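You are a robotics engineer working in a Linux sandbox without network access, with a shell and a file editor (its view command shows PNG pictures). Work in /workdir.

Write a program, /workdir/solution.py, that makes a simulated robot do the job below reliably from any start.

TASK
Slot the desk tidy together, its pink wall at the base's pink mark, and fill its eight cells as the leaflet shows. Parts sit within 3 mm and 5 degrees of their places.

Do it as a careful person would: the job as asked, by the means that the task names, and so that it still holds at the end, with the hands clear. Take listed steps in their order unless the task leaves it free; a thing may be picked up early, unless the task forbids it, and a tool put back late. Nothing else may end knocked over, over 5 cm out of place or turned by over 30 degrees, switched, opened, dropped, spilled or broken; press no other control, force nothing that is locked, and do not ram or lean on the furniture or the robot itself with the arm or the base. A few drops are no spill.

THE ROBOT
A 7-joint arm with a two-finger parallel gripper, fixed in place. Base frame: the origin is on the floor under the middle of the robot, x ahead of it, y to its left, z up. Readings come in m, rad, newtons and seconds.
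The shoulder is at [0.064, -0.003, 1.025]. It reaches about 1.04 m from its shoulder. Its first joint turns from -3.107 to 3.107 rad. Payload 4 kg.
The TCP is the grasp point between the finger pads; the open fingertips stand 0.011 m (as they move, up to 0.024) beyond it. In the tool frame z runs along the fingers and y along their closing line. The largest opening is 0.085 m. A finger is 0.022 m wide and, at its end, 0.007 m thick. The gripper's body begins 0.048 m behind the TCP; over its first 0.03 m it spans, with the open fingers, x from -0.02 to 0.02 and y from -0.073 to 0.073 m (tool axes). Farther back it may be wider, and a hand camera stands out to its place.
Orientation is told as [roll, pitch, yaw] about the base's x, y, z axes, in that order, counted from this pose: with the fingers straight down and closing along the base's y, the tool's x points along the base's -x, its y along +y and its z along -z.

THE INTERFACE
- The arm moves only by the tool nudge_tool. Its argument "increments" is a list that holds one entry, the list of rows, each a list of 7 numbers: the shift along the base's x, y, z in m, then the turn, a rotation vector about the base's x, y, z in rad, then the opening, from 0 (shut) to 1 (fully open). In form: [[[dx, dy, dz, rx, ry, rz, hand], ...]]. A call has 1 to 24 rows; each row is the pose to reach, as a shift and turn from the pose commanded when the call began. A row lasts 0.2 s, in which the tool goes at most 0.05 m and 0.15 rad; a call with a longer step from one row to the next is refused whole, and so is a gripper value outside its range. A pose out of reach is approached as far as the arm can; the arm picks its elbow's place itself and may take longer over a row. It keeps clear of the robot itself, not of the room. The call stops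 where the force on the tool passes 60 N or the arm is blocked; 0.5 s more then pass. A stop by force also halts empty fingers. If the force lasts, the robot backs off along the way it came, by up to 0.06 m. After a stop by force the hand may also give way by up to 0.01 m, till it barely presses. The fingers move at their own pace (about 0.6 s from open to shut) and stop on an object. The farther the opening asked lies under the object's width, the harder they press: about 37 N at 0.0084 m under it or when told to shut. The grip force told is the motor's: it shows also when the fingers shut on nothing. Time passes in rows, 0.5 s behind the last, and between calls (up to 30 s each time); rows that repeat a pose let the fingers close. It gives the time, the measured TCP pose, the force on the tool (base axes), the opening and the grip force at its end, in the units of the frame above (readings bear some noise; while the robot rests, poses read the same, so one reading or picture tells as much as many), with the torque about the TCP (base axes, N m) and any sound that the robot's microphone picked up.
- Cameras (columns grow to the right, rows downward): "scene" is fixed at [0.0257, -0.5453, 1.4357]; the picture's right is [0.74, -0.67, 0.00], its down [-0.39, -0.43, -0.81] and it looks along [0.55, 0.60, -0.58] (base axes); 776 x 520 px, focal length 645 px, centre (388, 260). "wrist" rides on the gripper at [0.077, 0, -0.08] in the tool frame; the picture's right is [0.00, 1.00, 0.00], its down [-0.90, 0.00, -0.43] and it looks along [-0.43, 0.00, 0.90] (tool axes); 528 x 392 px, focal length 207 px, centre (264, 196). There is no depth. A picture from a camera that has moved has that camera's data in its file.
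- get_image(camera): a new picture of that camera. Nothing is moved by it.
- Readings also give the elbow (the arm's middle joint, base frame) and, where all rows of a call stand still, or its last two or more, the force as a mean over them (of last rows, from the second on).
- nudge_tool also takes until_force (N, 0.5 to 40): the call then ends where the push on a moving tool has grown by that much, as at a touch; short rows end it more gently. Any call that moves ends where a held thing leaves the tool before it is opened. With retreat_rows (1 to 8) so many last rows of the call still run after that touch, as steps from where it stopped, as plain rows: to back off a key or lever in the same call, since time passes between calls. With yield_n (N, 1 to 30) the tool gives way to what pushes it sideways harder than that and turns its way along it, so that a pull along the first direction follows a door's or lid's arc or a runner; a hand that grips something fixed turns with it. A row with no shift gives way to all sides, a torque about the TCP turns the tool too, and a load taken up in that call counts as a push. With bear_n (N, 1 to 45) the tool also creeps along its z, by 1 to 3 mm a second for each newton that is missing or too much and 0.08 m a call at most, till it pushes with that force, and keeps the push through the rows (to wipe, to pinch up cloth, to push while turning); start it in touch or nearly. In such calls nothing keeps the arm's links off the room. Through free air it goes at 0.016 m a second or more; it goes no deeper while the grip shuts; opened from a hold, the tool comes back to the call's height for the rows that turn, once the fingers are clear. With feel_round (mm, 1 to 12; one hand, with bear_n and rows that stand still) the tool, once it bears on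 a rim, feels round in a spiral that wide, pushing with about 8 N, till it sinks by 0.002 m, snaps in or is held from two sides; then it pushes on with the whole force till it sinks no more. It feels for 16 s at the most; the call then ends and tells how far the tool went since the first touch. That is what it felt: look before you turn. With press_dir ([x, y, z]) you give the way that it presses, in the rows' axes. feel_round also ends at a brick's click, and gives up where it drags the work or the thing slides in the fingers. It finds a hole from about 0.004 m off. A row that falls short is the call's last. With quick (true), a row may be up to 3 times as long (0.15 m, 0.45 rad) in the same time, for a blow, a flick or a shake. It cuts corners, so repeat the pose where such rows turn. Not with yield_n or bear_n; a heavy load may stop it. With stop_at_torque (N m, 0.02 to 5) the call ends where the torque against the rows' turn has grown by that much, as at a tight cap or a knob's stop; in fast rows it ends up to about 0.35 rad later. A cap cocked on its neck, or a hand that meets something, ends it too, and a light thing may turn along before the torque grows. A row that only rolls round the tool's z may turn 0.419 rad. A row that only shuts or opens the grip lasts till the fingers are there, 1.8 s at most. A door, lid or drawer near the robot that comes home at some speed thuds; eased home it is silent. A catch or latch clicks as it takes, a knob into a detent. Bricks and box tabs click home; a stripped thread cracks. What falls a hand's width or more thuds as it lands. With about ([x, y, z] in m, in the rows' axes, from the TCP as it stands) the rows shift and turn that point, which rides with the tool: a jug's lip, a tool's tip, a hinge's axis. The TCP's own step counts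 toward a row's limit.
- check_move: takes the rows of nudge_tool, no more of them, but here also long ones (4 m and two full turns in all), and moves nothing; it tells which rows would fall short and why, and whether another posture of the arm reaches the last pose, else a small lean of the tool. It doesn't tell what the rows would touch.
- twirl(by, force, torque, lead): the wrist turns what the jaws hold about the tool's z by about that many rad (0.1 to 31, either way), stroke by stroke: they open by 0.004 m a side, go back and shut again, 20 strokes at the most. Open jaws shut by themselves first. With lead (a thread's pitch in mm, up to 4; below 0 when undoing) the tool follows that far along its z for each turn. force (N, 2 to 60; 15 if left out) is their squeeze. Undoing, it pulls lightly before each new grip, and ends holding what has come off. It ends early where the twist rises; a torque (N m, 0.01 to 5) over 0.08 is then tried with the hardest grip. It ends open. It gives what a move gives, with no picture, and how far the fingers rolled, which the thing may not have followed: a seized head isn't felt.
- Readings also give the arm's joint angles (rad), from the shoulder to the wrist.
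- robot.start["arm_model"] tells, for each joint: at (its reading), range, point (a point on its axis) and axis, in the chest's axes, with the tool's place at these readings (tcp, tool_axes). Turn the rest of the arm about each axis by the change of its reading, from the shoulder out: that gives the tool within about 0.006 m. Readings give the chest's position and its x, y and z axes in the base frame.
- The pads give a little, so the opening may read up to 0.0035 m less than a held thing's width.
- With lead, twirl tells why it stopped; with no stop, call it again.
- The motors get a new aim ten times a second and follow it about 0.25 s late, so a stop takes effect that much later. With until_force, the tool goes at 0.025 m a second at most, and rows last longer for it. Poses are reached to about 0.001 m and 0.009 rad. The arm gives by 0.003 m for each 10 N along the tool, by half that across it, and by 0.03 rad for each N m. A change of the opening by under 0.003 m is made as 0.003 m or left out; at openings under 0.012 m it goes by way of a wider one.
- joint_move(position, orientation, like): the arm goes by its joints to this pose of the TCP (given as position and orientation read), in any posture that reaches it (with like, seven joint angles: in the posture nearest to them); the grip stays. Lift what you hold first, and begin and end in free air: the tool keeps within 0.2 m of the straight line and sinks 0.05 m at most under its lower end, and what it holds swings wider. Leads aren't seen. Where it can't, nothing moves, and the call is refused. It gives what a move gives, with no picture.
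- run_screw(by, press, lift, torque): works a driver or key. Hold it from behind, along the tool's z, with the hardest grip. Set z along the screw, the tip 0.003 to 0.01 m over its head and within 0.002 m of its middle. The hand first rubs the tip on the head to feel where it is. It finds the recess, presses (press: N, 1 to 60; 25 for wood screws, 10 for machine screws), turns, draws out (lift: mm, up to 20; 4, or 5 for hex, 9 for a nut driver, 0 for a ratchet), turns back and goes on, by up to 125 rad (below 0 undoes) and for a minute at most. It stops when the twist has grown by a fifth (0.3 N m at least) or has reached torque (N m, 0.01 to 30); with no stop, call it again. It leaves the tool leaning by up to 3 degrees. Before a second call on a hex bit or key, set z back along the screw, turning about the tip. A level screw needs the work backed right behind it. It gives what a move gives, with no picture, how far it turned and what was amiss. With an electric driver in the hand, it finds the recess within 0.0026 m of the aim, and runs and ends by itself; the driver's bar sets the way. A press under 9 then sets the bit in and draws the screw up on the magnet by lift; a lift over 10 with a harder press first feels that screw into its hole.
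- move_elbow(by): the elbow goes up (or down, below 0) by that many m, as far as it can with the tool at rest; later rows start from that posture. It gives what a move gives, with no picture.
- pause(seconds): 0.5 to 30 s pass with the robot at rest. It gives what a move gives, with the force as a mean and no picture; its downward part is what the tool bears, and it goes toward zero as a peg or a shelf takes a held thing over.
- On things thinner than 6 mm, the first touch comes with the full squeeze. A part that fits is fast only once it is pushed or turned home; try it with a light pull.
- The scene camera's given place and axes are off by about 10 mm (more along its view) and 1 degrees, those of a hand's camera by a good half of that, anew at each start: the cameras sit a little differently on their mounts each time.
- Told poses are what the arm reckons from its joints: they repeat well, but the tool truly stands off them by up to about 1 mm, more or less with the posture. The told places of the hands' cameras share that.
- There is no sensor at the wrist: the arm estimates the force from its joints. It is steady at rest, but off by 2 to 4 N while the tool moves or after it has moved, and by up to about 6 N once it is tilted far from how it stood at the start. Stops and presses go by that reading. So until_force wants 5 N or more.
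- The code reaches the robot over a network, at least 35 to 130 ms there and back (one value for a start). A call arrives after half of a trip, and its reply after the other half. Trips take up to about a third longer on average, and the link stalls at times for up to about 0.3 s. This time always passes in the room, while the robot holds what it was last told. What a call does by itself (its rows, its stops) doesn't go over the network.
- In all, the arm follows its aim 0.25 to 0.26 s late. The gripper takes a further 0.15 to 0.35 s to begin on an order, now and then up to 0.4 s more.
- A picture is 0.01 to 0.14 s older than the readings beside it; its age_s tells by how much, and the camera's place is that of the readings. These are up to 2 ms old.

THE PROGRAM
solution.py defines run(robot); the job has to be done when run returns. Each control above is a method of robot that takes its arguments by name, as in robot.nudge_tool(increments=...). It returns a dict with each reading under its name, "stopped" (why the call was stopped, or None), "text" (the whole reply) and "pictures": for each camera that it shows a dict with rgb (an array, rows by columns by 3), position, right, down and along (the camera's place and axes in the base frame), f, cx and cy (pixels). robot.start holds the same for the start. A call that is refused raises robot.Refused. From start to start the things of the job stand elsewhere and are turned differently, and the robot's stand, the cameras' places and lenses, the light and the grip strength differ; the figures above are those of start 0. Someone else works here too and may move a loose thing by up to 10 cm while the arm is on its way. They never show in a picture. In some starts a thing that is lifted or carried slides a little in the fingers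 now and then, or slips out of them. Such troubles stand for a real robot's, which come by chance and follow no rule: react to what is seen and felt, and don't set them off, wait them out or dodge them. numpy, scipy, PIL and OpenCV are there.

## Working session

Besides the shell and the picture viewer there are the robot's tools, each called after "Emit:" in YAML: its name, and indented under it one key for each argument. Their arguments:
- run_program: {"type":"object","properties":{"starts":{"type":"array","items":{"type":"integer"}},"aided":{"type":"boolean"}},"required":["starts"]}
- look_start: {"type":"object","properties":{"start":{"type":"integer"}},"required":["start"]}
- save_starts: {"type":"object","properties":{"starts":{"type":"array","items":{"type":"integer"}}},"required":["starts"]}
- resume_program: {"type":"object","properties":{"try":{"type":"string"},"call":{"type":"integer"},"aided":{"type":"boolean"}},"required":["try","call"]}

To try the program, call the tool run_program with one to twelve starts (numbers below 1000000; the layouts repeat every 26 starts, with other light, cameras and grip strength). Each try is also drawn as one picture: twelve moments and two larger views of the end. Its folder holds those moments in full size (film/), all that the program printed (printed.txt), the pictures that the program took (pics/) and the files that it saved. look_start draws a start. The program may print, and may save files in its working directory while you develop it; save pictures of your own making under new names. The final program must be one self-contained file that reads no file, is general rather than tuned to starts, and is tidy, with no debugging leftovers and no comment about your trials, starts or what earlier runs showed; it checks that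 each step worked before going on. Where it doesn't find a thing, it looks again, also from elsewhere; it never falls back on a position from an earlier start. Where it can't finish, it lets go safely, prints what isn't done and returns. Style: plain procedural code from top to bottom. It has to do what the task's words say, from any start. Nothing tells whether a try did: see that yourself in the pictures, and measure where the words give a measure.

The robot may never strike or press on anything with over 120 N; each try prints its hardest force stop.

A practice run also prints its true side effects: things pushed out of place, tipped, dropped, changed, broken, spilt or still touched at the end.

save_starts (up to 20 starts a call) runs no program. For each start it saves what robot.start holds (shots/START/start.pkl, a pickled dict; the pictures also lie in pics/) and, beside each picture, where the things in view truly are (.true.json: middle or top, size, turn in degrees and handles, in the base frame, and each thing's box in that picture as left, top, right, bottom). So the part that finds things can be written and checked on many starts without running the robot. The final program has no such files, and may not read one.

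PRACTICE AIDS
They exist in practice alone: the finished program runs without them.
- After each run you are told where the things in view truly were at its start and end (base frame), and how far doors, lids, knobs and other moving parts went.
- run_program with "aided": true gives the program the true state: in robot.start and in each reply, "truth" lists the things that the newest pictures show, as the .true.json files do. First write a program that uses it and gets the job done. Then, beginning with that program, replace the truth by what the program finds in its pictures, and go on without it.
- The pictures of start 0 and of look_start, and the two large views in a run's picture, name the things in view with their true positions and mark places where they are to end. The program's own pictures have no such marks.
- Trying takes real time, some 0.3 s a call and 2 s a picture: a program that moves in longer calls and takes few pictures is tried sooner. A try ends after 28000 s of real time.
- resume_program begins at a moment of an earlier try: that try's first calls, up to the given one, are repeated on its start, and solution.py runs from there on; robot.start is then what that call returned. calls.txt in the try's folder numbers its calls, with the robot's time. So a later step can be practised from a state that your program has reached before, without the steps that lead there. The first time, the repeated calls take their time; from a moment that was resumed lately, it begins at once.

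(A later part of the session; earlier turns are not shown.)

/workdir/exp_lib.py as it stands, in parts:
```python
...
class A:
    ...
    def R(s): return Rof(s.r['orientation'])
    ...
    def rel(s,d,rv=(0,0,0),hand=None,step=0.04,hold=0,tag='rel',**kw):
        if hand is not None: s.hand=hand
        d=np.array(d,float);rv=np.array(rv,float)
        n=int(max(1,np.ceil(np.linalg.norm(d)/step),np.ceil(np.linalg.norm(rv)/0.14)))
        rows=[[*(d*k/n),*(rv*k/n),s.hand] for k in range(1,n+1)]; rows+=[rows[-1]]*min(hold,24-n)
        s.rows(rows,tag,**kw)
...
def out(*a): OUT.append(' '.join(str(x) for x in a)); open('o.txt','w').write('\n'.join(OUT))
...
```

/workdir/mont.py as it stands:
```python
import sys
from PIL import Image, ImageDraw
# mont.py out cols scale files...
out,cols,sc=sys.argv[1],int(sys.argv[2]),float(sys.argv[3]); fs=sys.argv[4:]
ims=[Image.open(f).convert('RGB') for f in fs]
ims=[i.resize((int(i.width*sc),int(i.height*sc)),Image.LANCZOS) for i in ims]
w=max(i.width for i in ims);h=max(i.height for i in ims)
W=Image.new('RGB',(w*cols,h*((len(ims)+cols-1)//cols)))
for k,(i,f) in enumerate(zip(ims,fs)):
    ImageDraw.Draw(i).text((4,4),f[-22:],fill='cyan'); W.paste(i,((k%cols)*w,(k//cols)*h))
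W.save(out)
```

View /workdir/v/m.png

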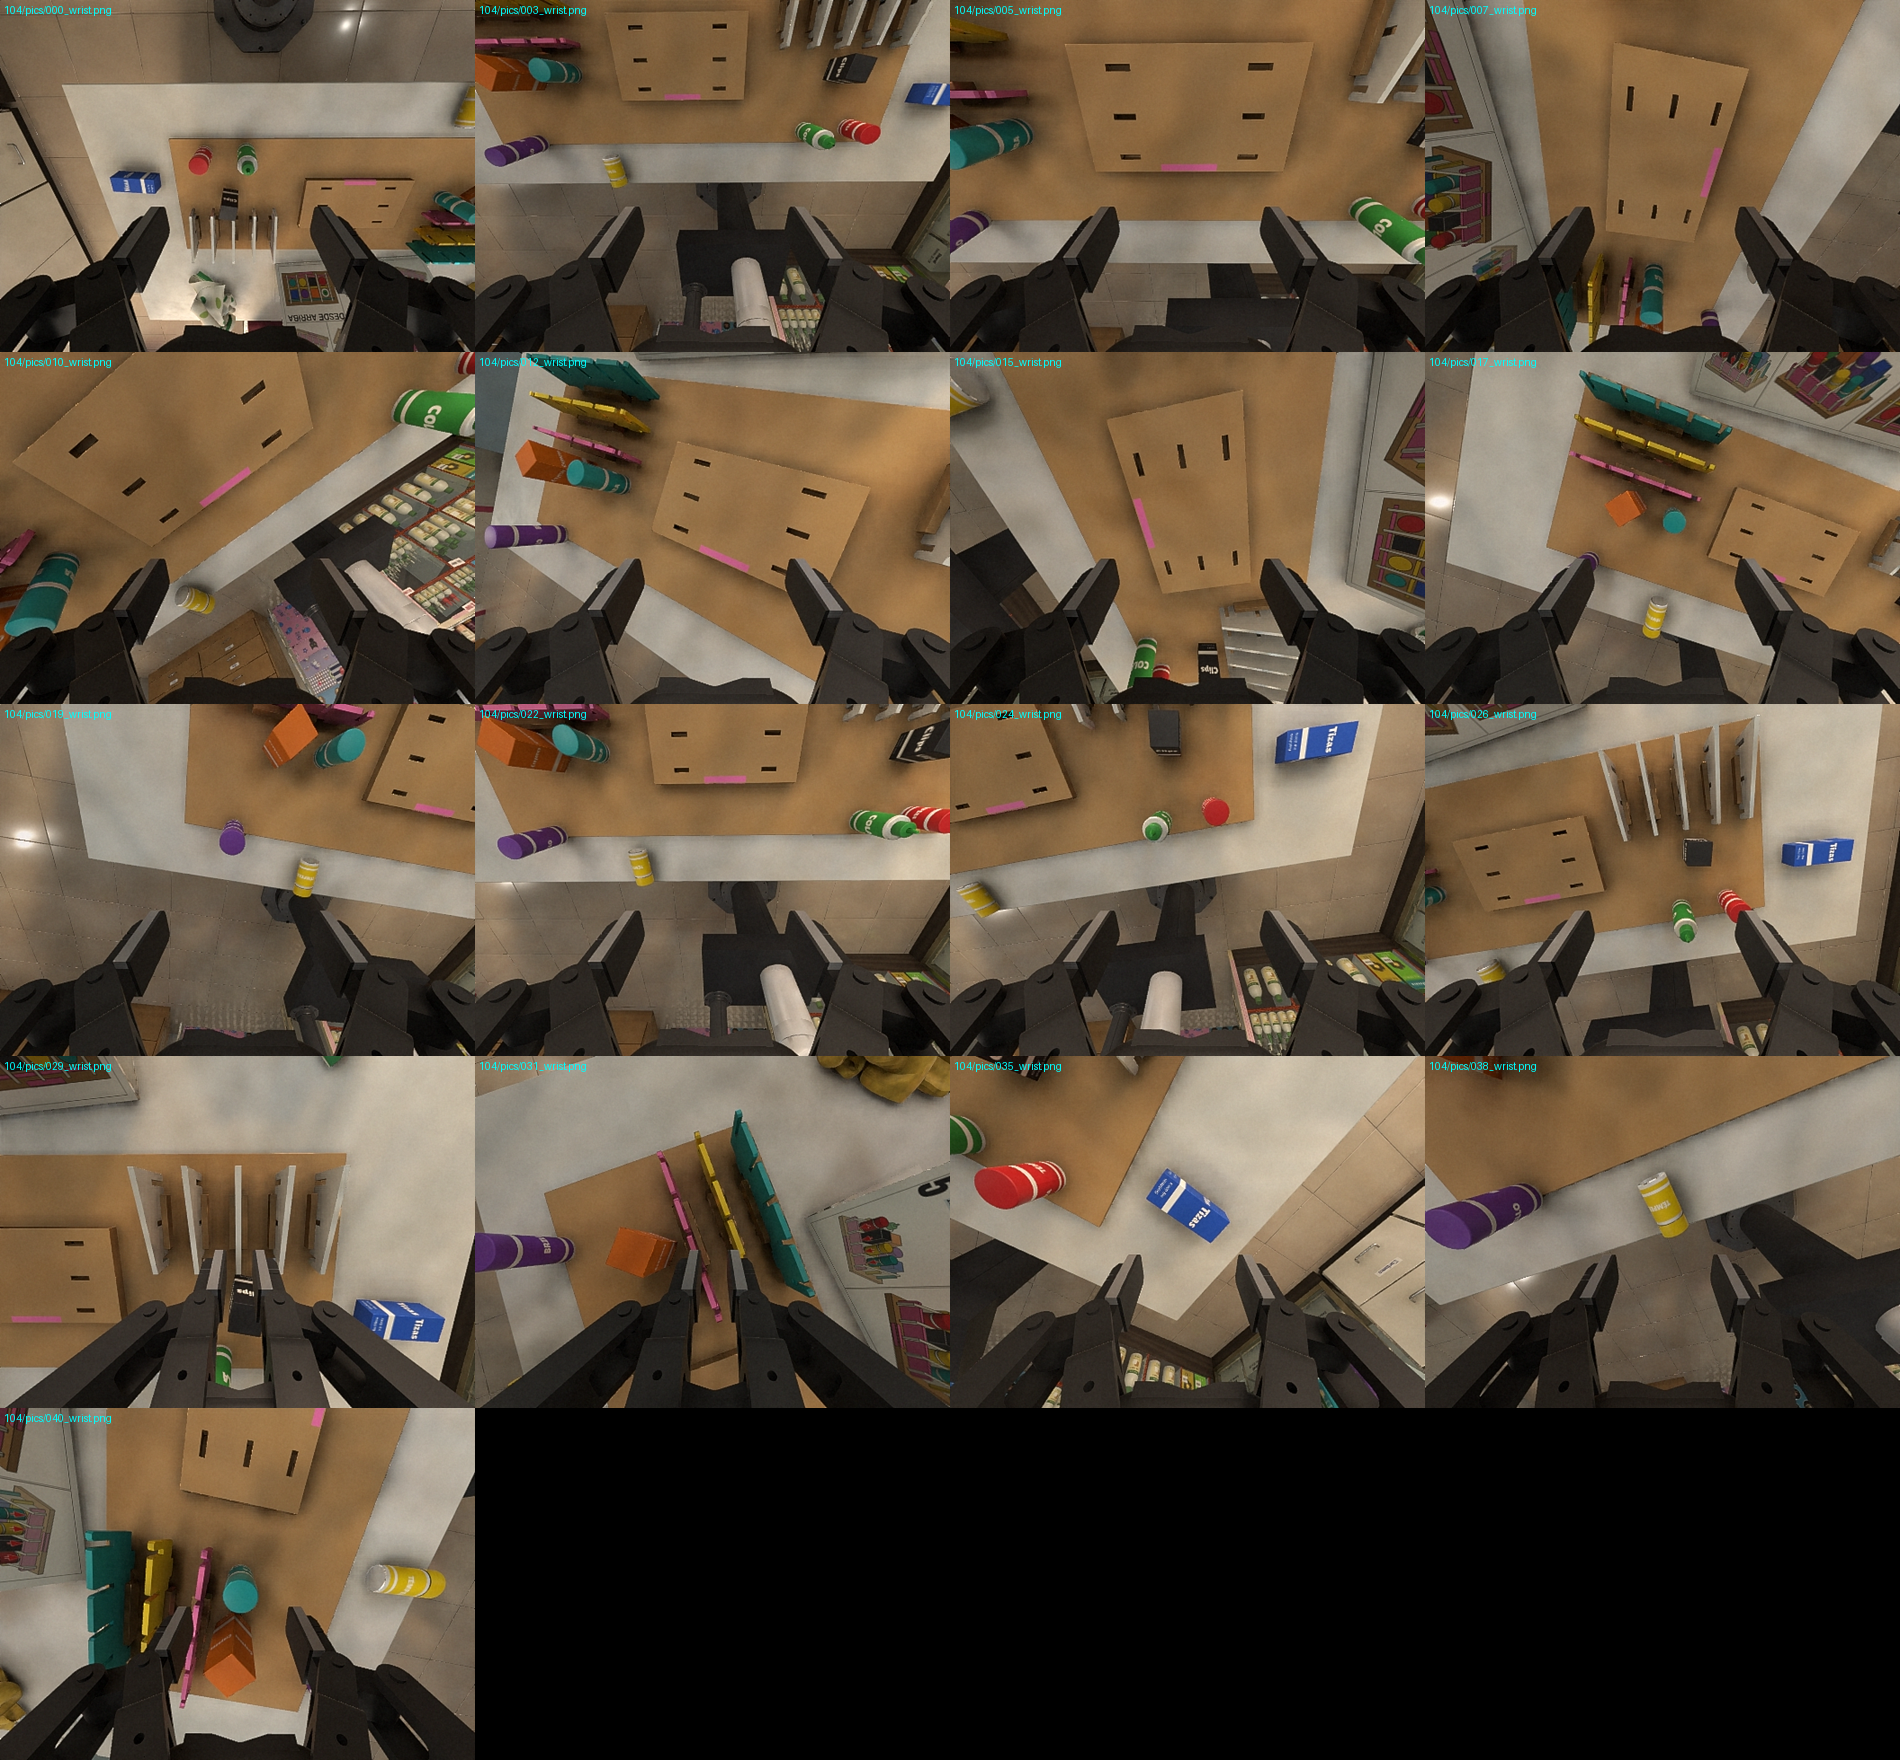

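```bash
cd /workdir && cat > col.py <<'E'
import pickle,numpy as np,cv2,glob
np.set_printoptions(suppress=True,precision=3,linewidth=170)
for d in sorted(glob.glob('runs/011_*')):
    L=pickle.load(open(d+'/log.pkl','rb'))
    T=L[0][3]; T=T['things'] if isinstance(T,dict) else T
    pk=[t for t in T if 'pink wall' in t['name']][0]['centre']; bx,by=pk[0]-0.025,pk[1]-0.285
    o=[]
    for c,p,r,t in L[:11]:
        X=np.array([[bx+a,by+b,0.761] for a in np.linspace(-.03,.03,7) for b in np.linspace(-.04,.04,7)])-p['position']
        z=X@p['along']; u=(p['cx']+p['f']*(X@p['right'])/z).astype(int); v=(p['cy']+p['f']*(X@p['down'])/z).astype(int)
        ok=(u>0)&(u<527)&(v>0)&(v<215)
        if ok.sum()>10: o.append(np.median(p['rgb'][v[ok],u[ok]],0).astype(int).tolist())
    print(d[-3:],L[0][1]['f'],L[0][1]['cx'],L[0][1]['cy'],o)
print(L[0][1].keys()); print(T[0]); print([t['name'] for t in T])
E
python3 col.py
cat exp_lib.py > solution.py; cat >> solution.py <<'E'
def run(robot):
    a=A(robot); a.show=lambda t:None
    a.r=robot.joint_move(position=[0.52,0.1,1.08],orientation=[0,0,np.pi],like=[0.2,0.5,0,1.3,0,1.3,0])
    out(a.r['position'],a.r['orientation'],a.r['joint angles'] if 'joint angles' in a.r else list(a.r.keys()))
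    for k in range(8):
        a.rel([0.0003,0,0],rv=[0,0,0.003],hold=1); out(a.r['position'],a.r['orientation'])
    for k in range(4):
        a.rel([0.0014,0,0],rv=[0,0,0.012],hold=1); out(a.r['position'],a.r['orientation'])
    for rows in ([[0.1,0,0,0,0,0,1]],[[0.1,0,0,0,0,0,1],[0.4,0,0,0,0,0,1],[0.1,0,-.1,0,0,0,1]],[[0,0,0,0,0,1.5,1],[0,0,0,0,0,3.0,1],[0,0,0,0,0,-2.5,1]],[[-0.1,-0.1,-0.2,0,-0.8,0,1]]):
        r=robot.check_move(increments=[rows]); out({k:v for k,v in r.items() if k not in('pictures','truth')})
    out(a.r['text'][:1500])
    print(' '*3000)
E
```

```text
104 207.1 264.0 196.0 [[123, 93, 58], [132, 99, 62], [131, 98, 62], [126, 94, 59], [148, 111, 70], [143, 107, 66], [156, 117, 72], [155, 117, 72], [145, 109, 69], [131, 99, 63], [130, 98, 62]]
105 207.1 264.0 196.0 [[166, 133, 83], [166, 134, 83], [172, 139, 87], [157, 125, 77], [186, 151, 94], [174, 140, 87], [152, 122, 76], [176, 142, 87], [171, 138, 86], [160, 129, 80], [146, 118, 73]]
108 207.1 264.0 196.0 [[126, 100, 64], [143, 114, 73], [149, 121, 78], [135, 108, 69], [153, 125, 80], [153, 124, 80], [148, 119, 77], [159, 130, 83], [146, 117, 74], [133, 107, 70], [150, 122, 79]]
109 207.1 264.0 196.0 [[127, 101, 69], [110, 88, 61], [104, 84, 58], [100, 80, 55], [115, 93, 64], [109, 87, 60], [110, 89, 60], [120, 97, 67], [120, 96, 66], [109, 88, 59], [113, 90, 61]]
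112 207.1 264.0 196.0 [[135, 105, 68], [122, 94, 60], [139, 110, 71], [118, 92, 57], [134, 105, 67], [131, 102, 64], [133, 103, 64], [132, 103, 64], [128, 99, 64], [132, 103, 67], [133, 104, 67]]
114 207.1 264.0 196.0 [[126, 90, 52], [133, 95, 54], [136, 97, 56], [131, 93, 52], [143, 102, 59], [143, 102, 58], [128, 92, 51], [128, 92, 52], [136, 98, 56], [124, 87, 49], [124, 87, 49]]
116 207.1 264.0 196.0 [[165, 127, 82], [172, 132, 85], [165, 125, 81], [182, 138, 88], [182, 140, 90], [159, 121, 77], [159, 122, 76], [167, 128, 83], [169, 129, 83], [170, 130, 83], [169, 130, 84]]
117 207.1 264.0 196.0 [[146, 111, 69], [130, 98, 60], [141, 109, 68], [125, 94, 57], [150, 115, 72], [148, 113, 69], [163, 124, 75], [130, 98, 59], [141, 107, 66], [145, 110, 67], [140, 106, 65]]
dict_keys(['position', 'right', 'down', 'along', 'f', 'cx', 'cy', 'age_s', 'rgb'])
{'name': 'long pink wall', 'centre': [0.61, 0.395, 0.77], 'size': [0.216, 0.006, 0.049], 'yaw': -90.0, 'tilt': 0, 'foot_top_z': [0.746, 0.795]}
['long pink wall', 'long yellow wall', 'long teal wall', 'white cross wall', 'white cross wall', 'white cross wall', 'white cross wall', 'white cross wall', 'green glue bottle', 'orange crayon box', 'purple glitter tube', 'blue chalk box', 'red poster paint pot', 'black clip box', 'yellow poster paint pot', 'teal glue stick']
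```

Emit:
run_program:
  starts: [0]

```text
start 0: the program ran to its end; ended at 20 s after 17 calls; force stops 0; side effects: none; picture: runs/012_start0/film.png
truly, at the start (base frame, m): long pink wall middle [0.66, 0.445, 0.77], turned -90.0 degrees; long yellow wall middle [0.71, 0.445, 0.776], turned -90.0 degrees; long teal wall middle [0.76, 0.445, 0.782], turned -90.0 degrees; white cross wall middle [0.71, -0.025, 0.779], turned -90.0 degrees; white cross wall middle [0.71, -0.075, 0.779], turned -90.0 degrees; white cross wall middle [0.71, -0.125, 0.779], turned -90.0 degrees; white cross wall middle [0.71, -0.175, 0.779], turned -90.0 degrees; white cross wall middle [0.71, -0.225, 0.779], turned -90.0 degrees; green glue bottle middle [0.502, -0.096, 0.803], turned -174.0 degrees; orange crayon box middle [0.612, 0.441, 0.796], turned -40.0 degrees; purple glitter tube middle [0.48, 0.489, 0.796], turned 120.0 degrees; blue chalk box middle [0.572, -0.343, 0.758], turned 86.0 degrees; red poster paint pot middle [0.508, -0.186, 0.782], turned 123.0 degrees; black clip box middle [0.614, -0.134, 0.782], turned -11.0 degrees; yellow poster paint pot middle [0.413, 0.331, 0.758], turned -85.0 degrees; teal glue stick middle [0.616, 0.368, 0.787], turned 123.0 degrees
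truly, at the end (base frame, m): long pink wall middle [0.66, 0.445, 0.77], turned -90.0 degrees; long yellow wall middle [0.71, 0.445, 0.776], turned -90.0 degrees; long teal wall middle [0.76, 0.445, 0.782], turned -90.0 degrees; white cross wall middle [0.71, -0.025, 0.779], turned -90.0 degrees; white cross wall middle [0.71, -0.075, 0.779], turned -90.0 degrees; white cross wall middle [0.71, -0.125, 0.779], turned -90.0 degrees; white cross wall middle [0.71, -0.175, 0.779], turned -90.0 degrees; white cross wall middle [0.71, -0.225, 0.779], turned -90.0 degrees; green glue bottle middle [0.502, -0.096, 0.803], turned -174.0 degrees; orange crayon box middle [0.612, 0.441, 0.796], turned -40.0 degrees; purple glitter tube middle [0.48, 0.489, 0.796], turned 120.0 degrees; blue chalk box middle [0.572, -0.343, 0.758], turned 86.0 degrees; red poster paint pot middle [0.508, -0.186, 0.782], turned 123.0 degrees; black clip box middle [0.614, -0.134, 0.782], turned -11.0 degrees; yellow poster paint pot middle [0.413, 0.331, 0.758], turned -85.0 degrees; teal glue stick middle [0.616, 0.368, 0.787], turned 123.0 degrees
```

```bash
cd /workdir && cat runs/012_start0/o.txt; python3 - <<'E'
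import pickle
r=pickle.load(open('shots/0/start.pkl','rb')); print(r.keys()); print(r['arm_model'])
E
```

```text
[0.5201, 0.1003, 1.0804] [-0.002, 0.002, -3.138] [0.269, 0.38, 0.091, 1.271, -0.035, 1.489, -0.178]
[0.52, 0.1004, 1.0803] [-0.002, 0.002, -3.136]
[0.5207, 0.0995, 1.0803] [-0.002, 0.002, -3.136]
[0.5207, 0.0996, 1.0803] [-0.002, 0.002, -3.136]
[0.5206, 0.0995, 1.0803] [-0.002, 0.002, -3.128]
[0.5216, 0.1002, 1.0804] [-0.002, 0.002, -3.128]
[0.5215, 0.1002, 1.0804] [-0.002, 0.002, -3.128]
[0.5223, 0.0998, 1.0803] [-0.002, 0.002, -3.119]
[0.5223, 0.0998, 1.0803] [-0.002, 0.002, -3.119]
[0.5239, 0.0998, 1.0801] [-0.002, 0.002, -3.105]
[0.5254, 0.1004, 1.08] [-0.002, 0.002, -3.096]
[0.5269, 0.1001, 1.0801] [-0.002, 0.002, -3.081]
[0.5282, 0.1003, 1.0802] [-0.002, 0.002, -3.072]
{'stopped': None, 'text': 'every row is in reach', 'every row is in reach': ''}
{'stopped': None, 'text': 'would fall short: row 2, 3 (row 2: joint 4, 6 at its end (1 is at the shoulder); short by 0.238 m and 0.0 rad; another posture of the arm reaches the last pose)', 'would fall short': 'row 2, 3 (row 2: joint 4, 6 at its end (1 is at the shoulder); short by 0.238 m and 0.0 rad; another posture of the arm reaches the last pose)'}
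{'stopped': None, 'text': 'every row is in reach', 'every row is in reach': ''}
{'stopped': None, 'text': 'would fall short: row 1 (row 1: joint 4 at its end (1 is at the shoulder); short by 0.049 m and 0.157 rad; no clear posture reaches the last pose from here; it does with the tool turned by [-0.017, 0.262, -0.017] rad about the base axes)', 'would fall short': 'row 1 (row 1: joint 4 at its end (1 is at the shoulder); short by 0.049 m and 0.157 rad; no clear posture reaches the last pose from here; it does with the tool turned by [-0.017, 0.262, -0.017] rad about the base axes)'}
clock: 19.9
position: [0.5282, 0.1003, 1.0802]
orientation: [-0.002, 0.002, -3.072]
contact_force: [-0.3, 0.6, 0.7]
ft_torque: [-0.17, -0.14, 0.1]
grip_width: 0.0851
grasp_force: 0.0
joint angles: [0.257, 0.401, 0.079, 1.241, -0.033, 1.499, -0.112]
elbow: [0.221, 0.036, 1.4118]
joints allow a turn about the tool's z of: [3.665, -4.014]
chest position: [0.0, -0.0, 1.0247]
chest axes: [[1.0, 0.0, 0.0], [0.0, 1.0, 0.0], [0.0, 0.0, 1.0]]dict_keys(['stopped', 'text', 'clock', 'position', 'orientation', 'contact_force', 'ft_torque', 'grip_width', 'grasp_force', 'joint angles', 'elbow', 'chest position', 'chest axes', 'pictures', 'arm_model'])
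{'at': [0.9348, 0.34732, 0.07226, 1.36659, -0.02566, 1.42785, 2.2787], 'range': [[-3.05433, 3.05433], [-2.19911, 2.19911], [-3.05433, 3.05433], [0.03491, 2.53073], [-3.05433, 3.05433], [-2.04204, 2.04204], [-3.05433, 3.05433]], 'point': [[0.06, 0.0, -0.1284], [0.0643, -0.0032, 0.0], [0.112, 0.0506, 0.1978], [0.1497, 0.1124, 0.3955], [0.2789, 0.2733, 0.3658], [0.3469, 0.3531, 0.3508], [0.3468, 0.3534, 0.1833]], 'axis': [[0.0, 0.0, 1.0], [-0.8045, 0.594, 0.0], [-0.2022, -0.2738, -0.9403], [-0.762, 0.6471, -0.0246], [-0.6434, -0.7523, 0.1417], [-0.7599, 0.6501, 0.0008], [0.0001, -0.001, 1.0]], 'slides': [False, False, False, False, False, False, False], 'tcp': [0.3468, 0.3535, 0.0413], 'tool_axes': [[-1.0, -0.0003, 0.0001], [-0.0003, 1.0, 0.001], [-0.0001, 0.001, -1.0]]}
```

```bash
cd /workdir && cat > col.py <<'E'
import pickle,numpy as np,cv2,glob
from scipy.spatial.transform import Rotation as Rot
np.set_printoptions(suppress=True,precision=2,linewidth=170)
R0=np.diag([-1.,1,-1])
a=np.radians(25.5); MR=np.array([[0,1,0],[-np.cos(a),0,-np.sin(a)],[-np.sin(a),0,np.cos(a)]]).T; MP=np.array([0.077,0,-0.08])
for d in sorted(glob.glob('runs/011_*')):
    L=pickle.load(open(d+'/log.pkl','rb')); D=[];E=[]
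    for c,p,r,t in L:
        Rc=np.array([p['right'],p['down'],p['along']]).T; R=Rc@MR.T
        Rt=Rot.from_euler('xyz',r['orientation']).as_matrix()@R0
        D.append(p['position']-R@MP-r['position']); E.append(Rot.from_matrix(Rt.T@R).as_rotvec())
    D=np.array(D)*1000;E=np.array(E)*1000
    print(np.median(D,0),D.std(0),np.abs(D-np.median(D,0)).max(0),'|',E.mean(0),E.std(0))
print(p['position'],p['right'].tolist())
print(np.array([pickle.load(open(f'shots/{i}/start.pkl','rb'))['pictures']['wrist']['f'] for i in range(26)]))
print(np.array([pickle.load(open(f'shots/{i}/start.pkl','rb'))['position'] for i in range(26)]).T)
E
python3 col.py; python3 mont.py v/m.png 3 1.2 runs/011_start10{5,8,9}/pics/03[5-9]_wrist.png runs/011_start11{2,6}/pics/03[5-9]_wrist.png
```

```text
[ 0.12 -1.03 -1.19] [0.17 0.19 0.18] [0.35 0.42 0.34] | [ 0.46  1.09 -0.49] [0.62 0.69 0.46]
[-1.31  0.5  -1.44] [0.21 0.14 0.14] [0.46 0.28 0.31] | [0.25 0.32 0.1 ] [0.63 0.79 0.6 ]
[ 0.7  -0.76 -1.06] [0.19 0.25 0.16] [0.31 0.57 0.43] | [-0.06 -0.42  0.52] [0.89 0.69 0.72]
[ 0.94 -0.82 -1.32] [0.12 0.19 0.17] [0.25 0.5  0.39] | [-0.14  0.09  0.17] [0.77 0.53 0.7 ]
[ 0.42  1.23 -1.41] [0.24 0.22 0.18] [0.53 0.46 0.3 ] | [-0.25  0.82  0.16] [0.74 0.86 0.8 ]
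[-0.25  0.87 -1.2 ] [0.17 0.26 0.2 ] [0.39 0.63 0.38] | [-0.11 -0.09  0.79] [0.81 0.9  0.61]
[-1.54  0.03 -1.81] [0.12 0.22 0.14] [0.25 0.63 0.3 ] | [-0.1   0.55 -0.16] [0.61 0.76 0.49]
[ 0.01  0.92 -1.04] [0.16 0.12 0.2 ] [0.41 0.27 0.44] | [-0.37  0.44  0.1 ] [0.62 0.7  0.62]
[0.38 0.48 0.98] [0.9778, -0.2099, 0.0021]
[207.1 207.1 207.1 207.1 207.1 207.1 207.1 207.1 207.1 207.1 207.1 207.1 207.1 207.1 207.1 207.1 207.1 207.1 207.1 207.1 207.1 207.1 207.1 207.1 207.1 207.1]
[[ 0.35  0.43  0.44  0.24  0.41  0.37  0.46  0.28  0.52  0.46  0.46  0.5   0.43  0.3   0.43  0.54  0.34  0.36  0.29  0.47  0.45  0.33  0.46  0.54  0.26  0.4 ]
 [ 0.35  0.05 -0.13  0.35 -0.2   0.29  0.04  0.36  0.02  0.16  0.25 -0.2   0.33  0.35 -0.25 -0.08  0.37  0.34  0.36 -0.28  0.09  0.31  0.12  0.01  0.38 -0.29]
 [ 1.07  1.08  1.07  1.05  1.09  1.07  1.06  1.06  1.03  1.06  1.06  0.99  1.07  1.03  1.07  1.02  1.02  0.99  1.04  1.02  1.09  1.01  1.09  1.    1.05  1.01]]
```

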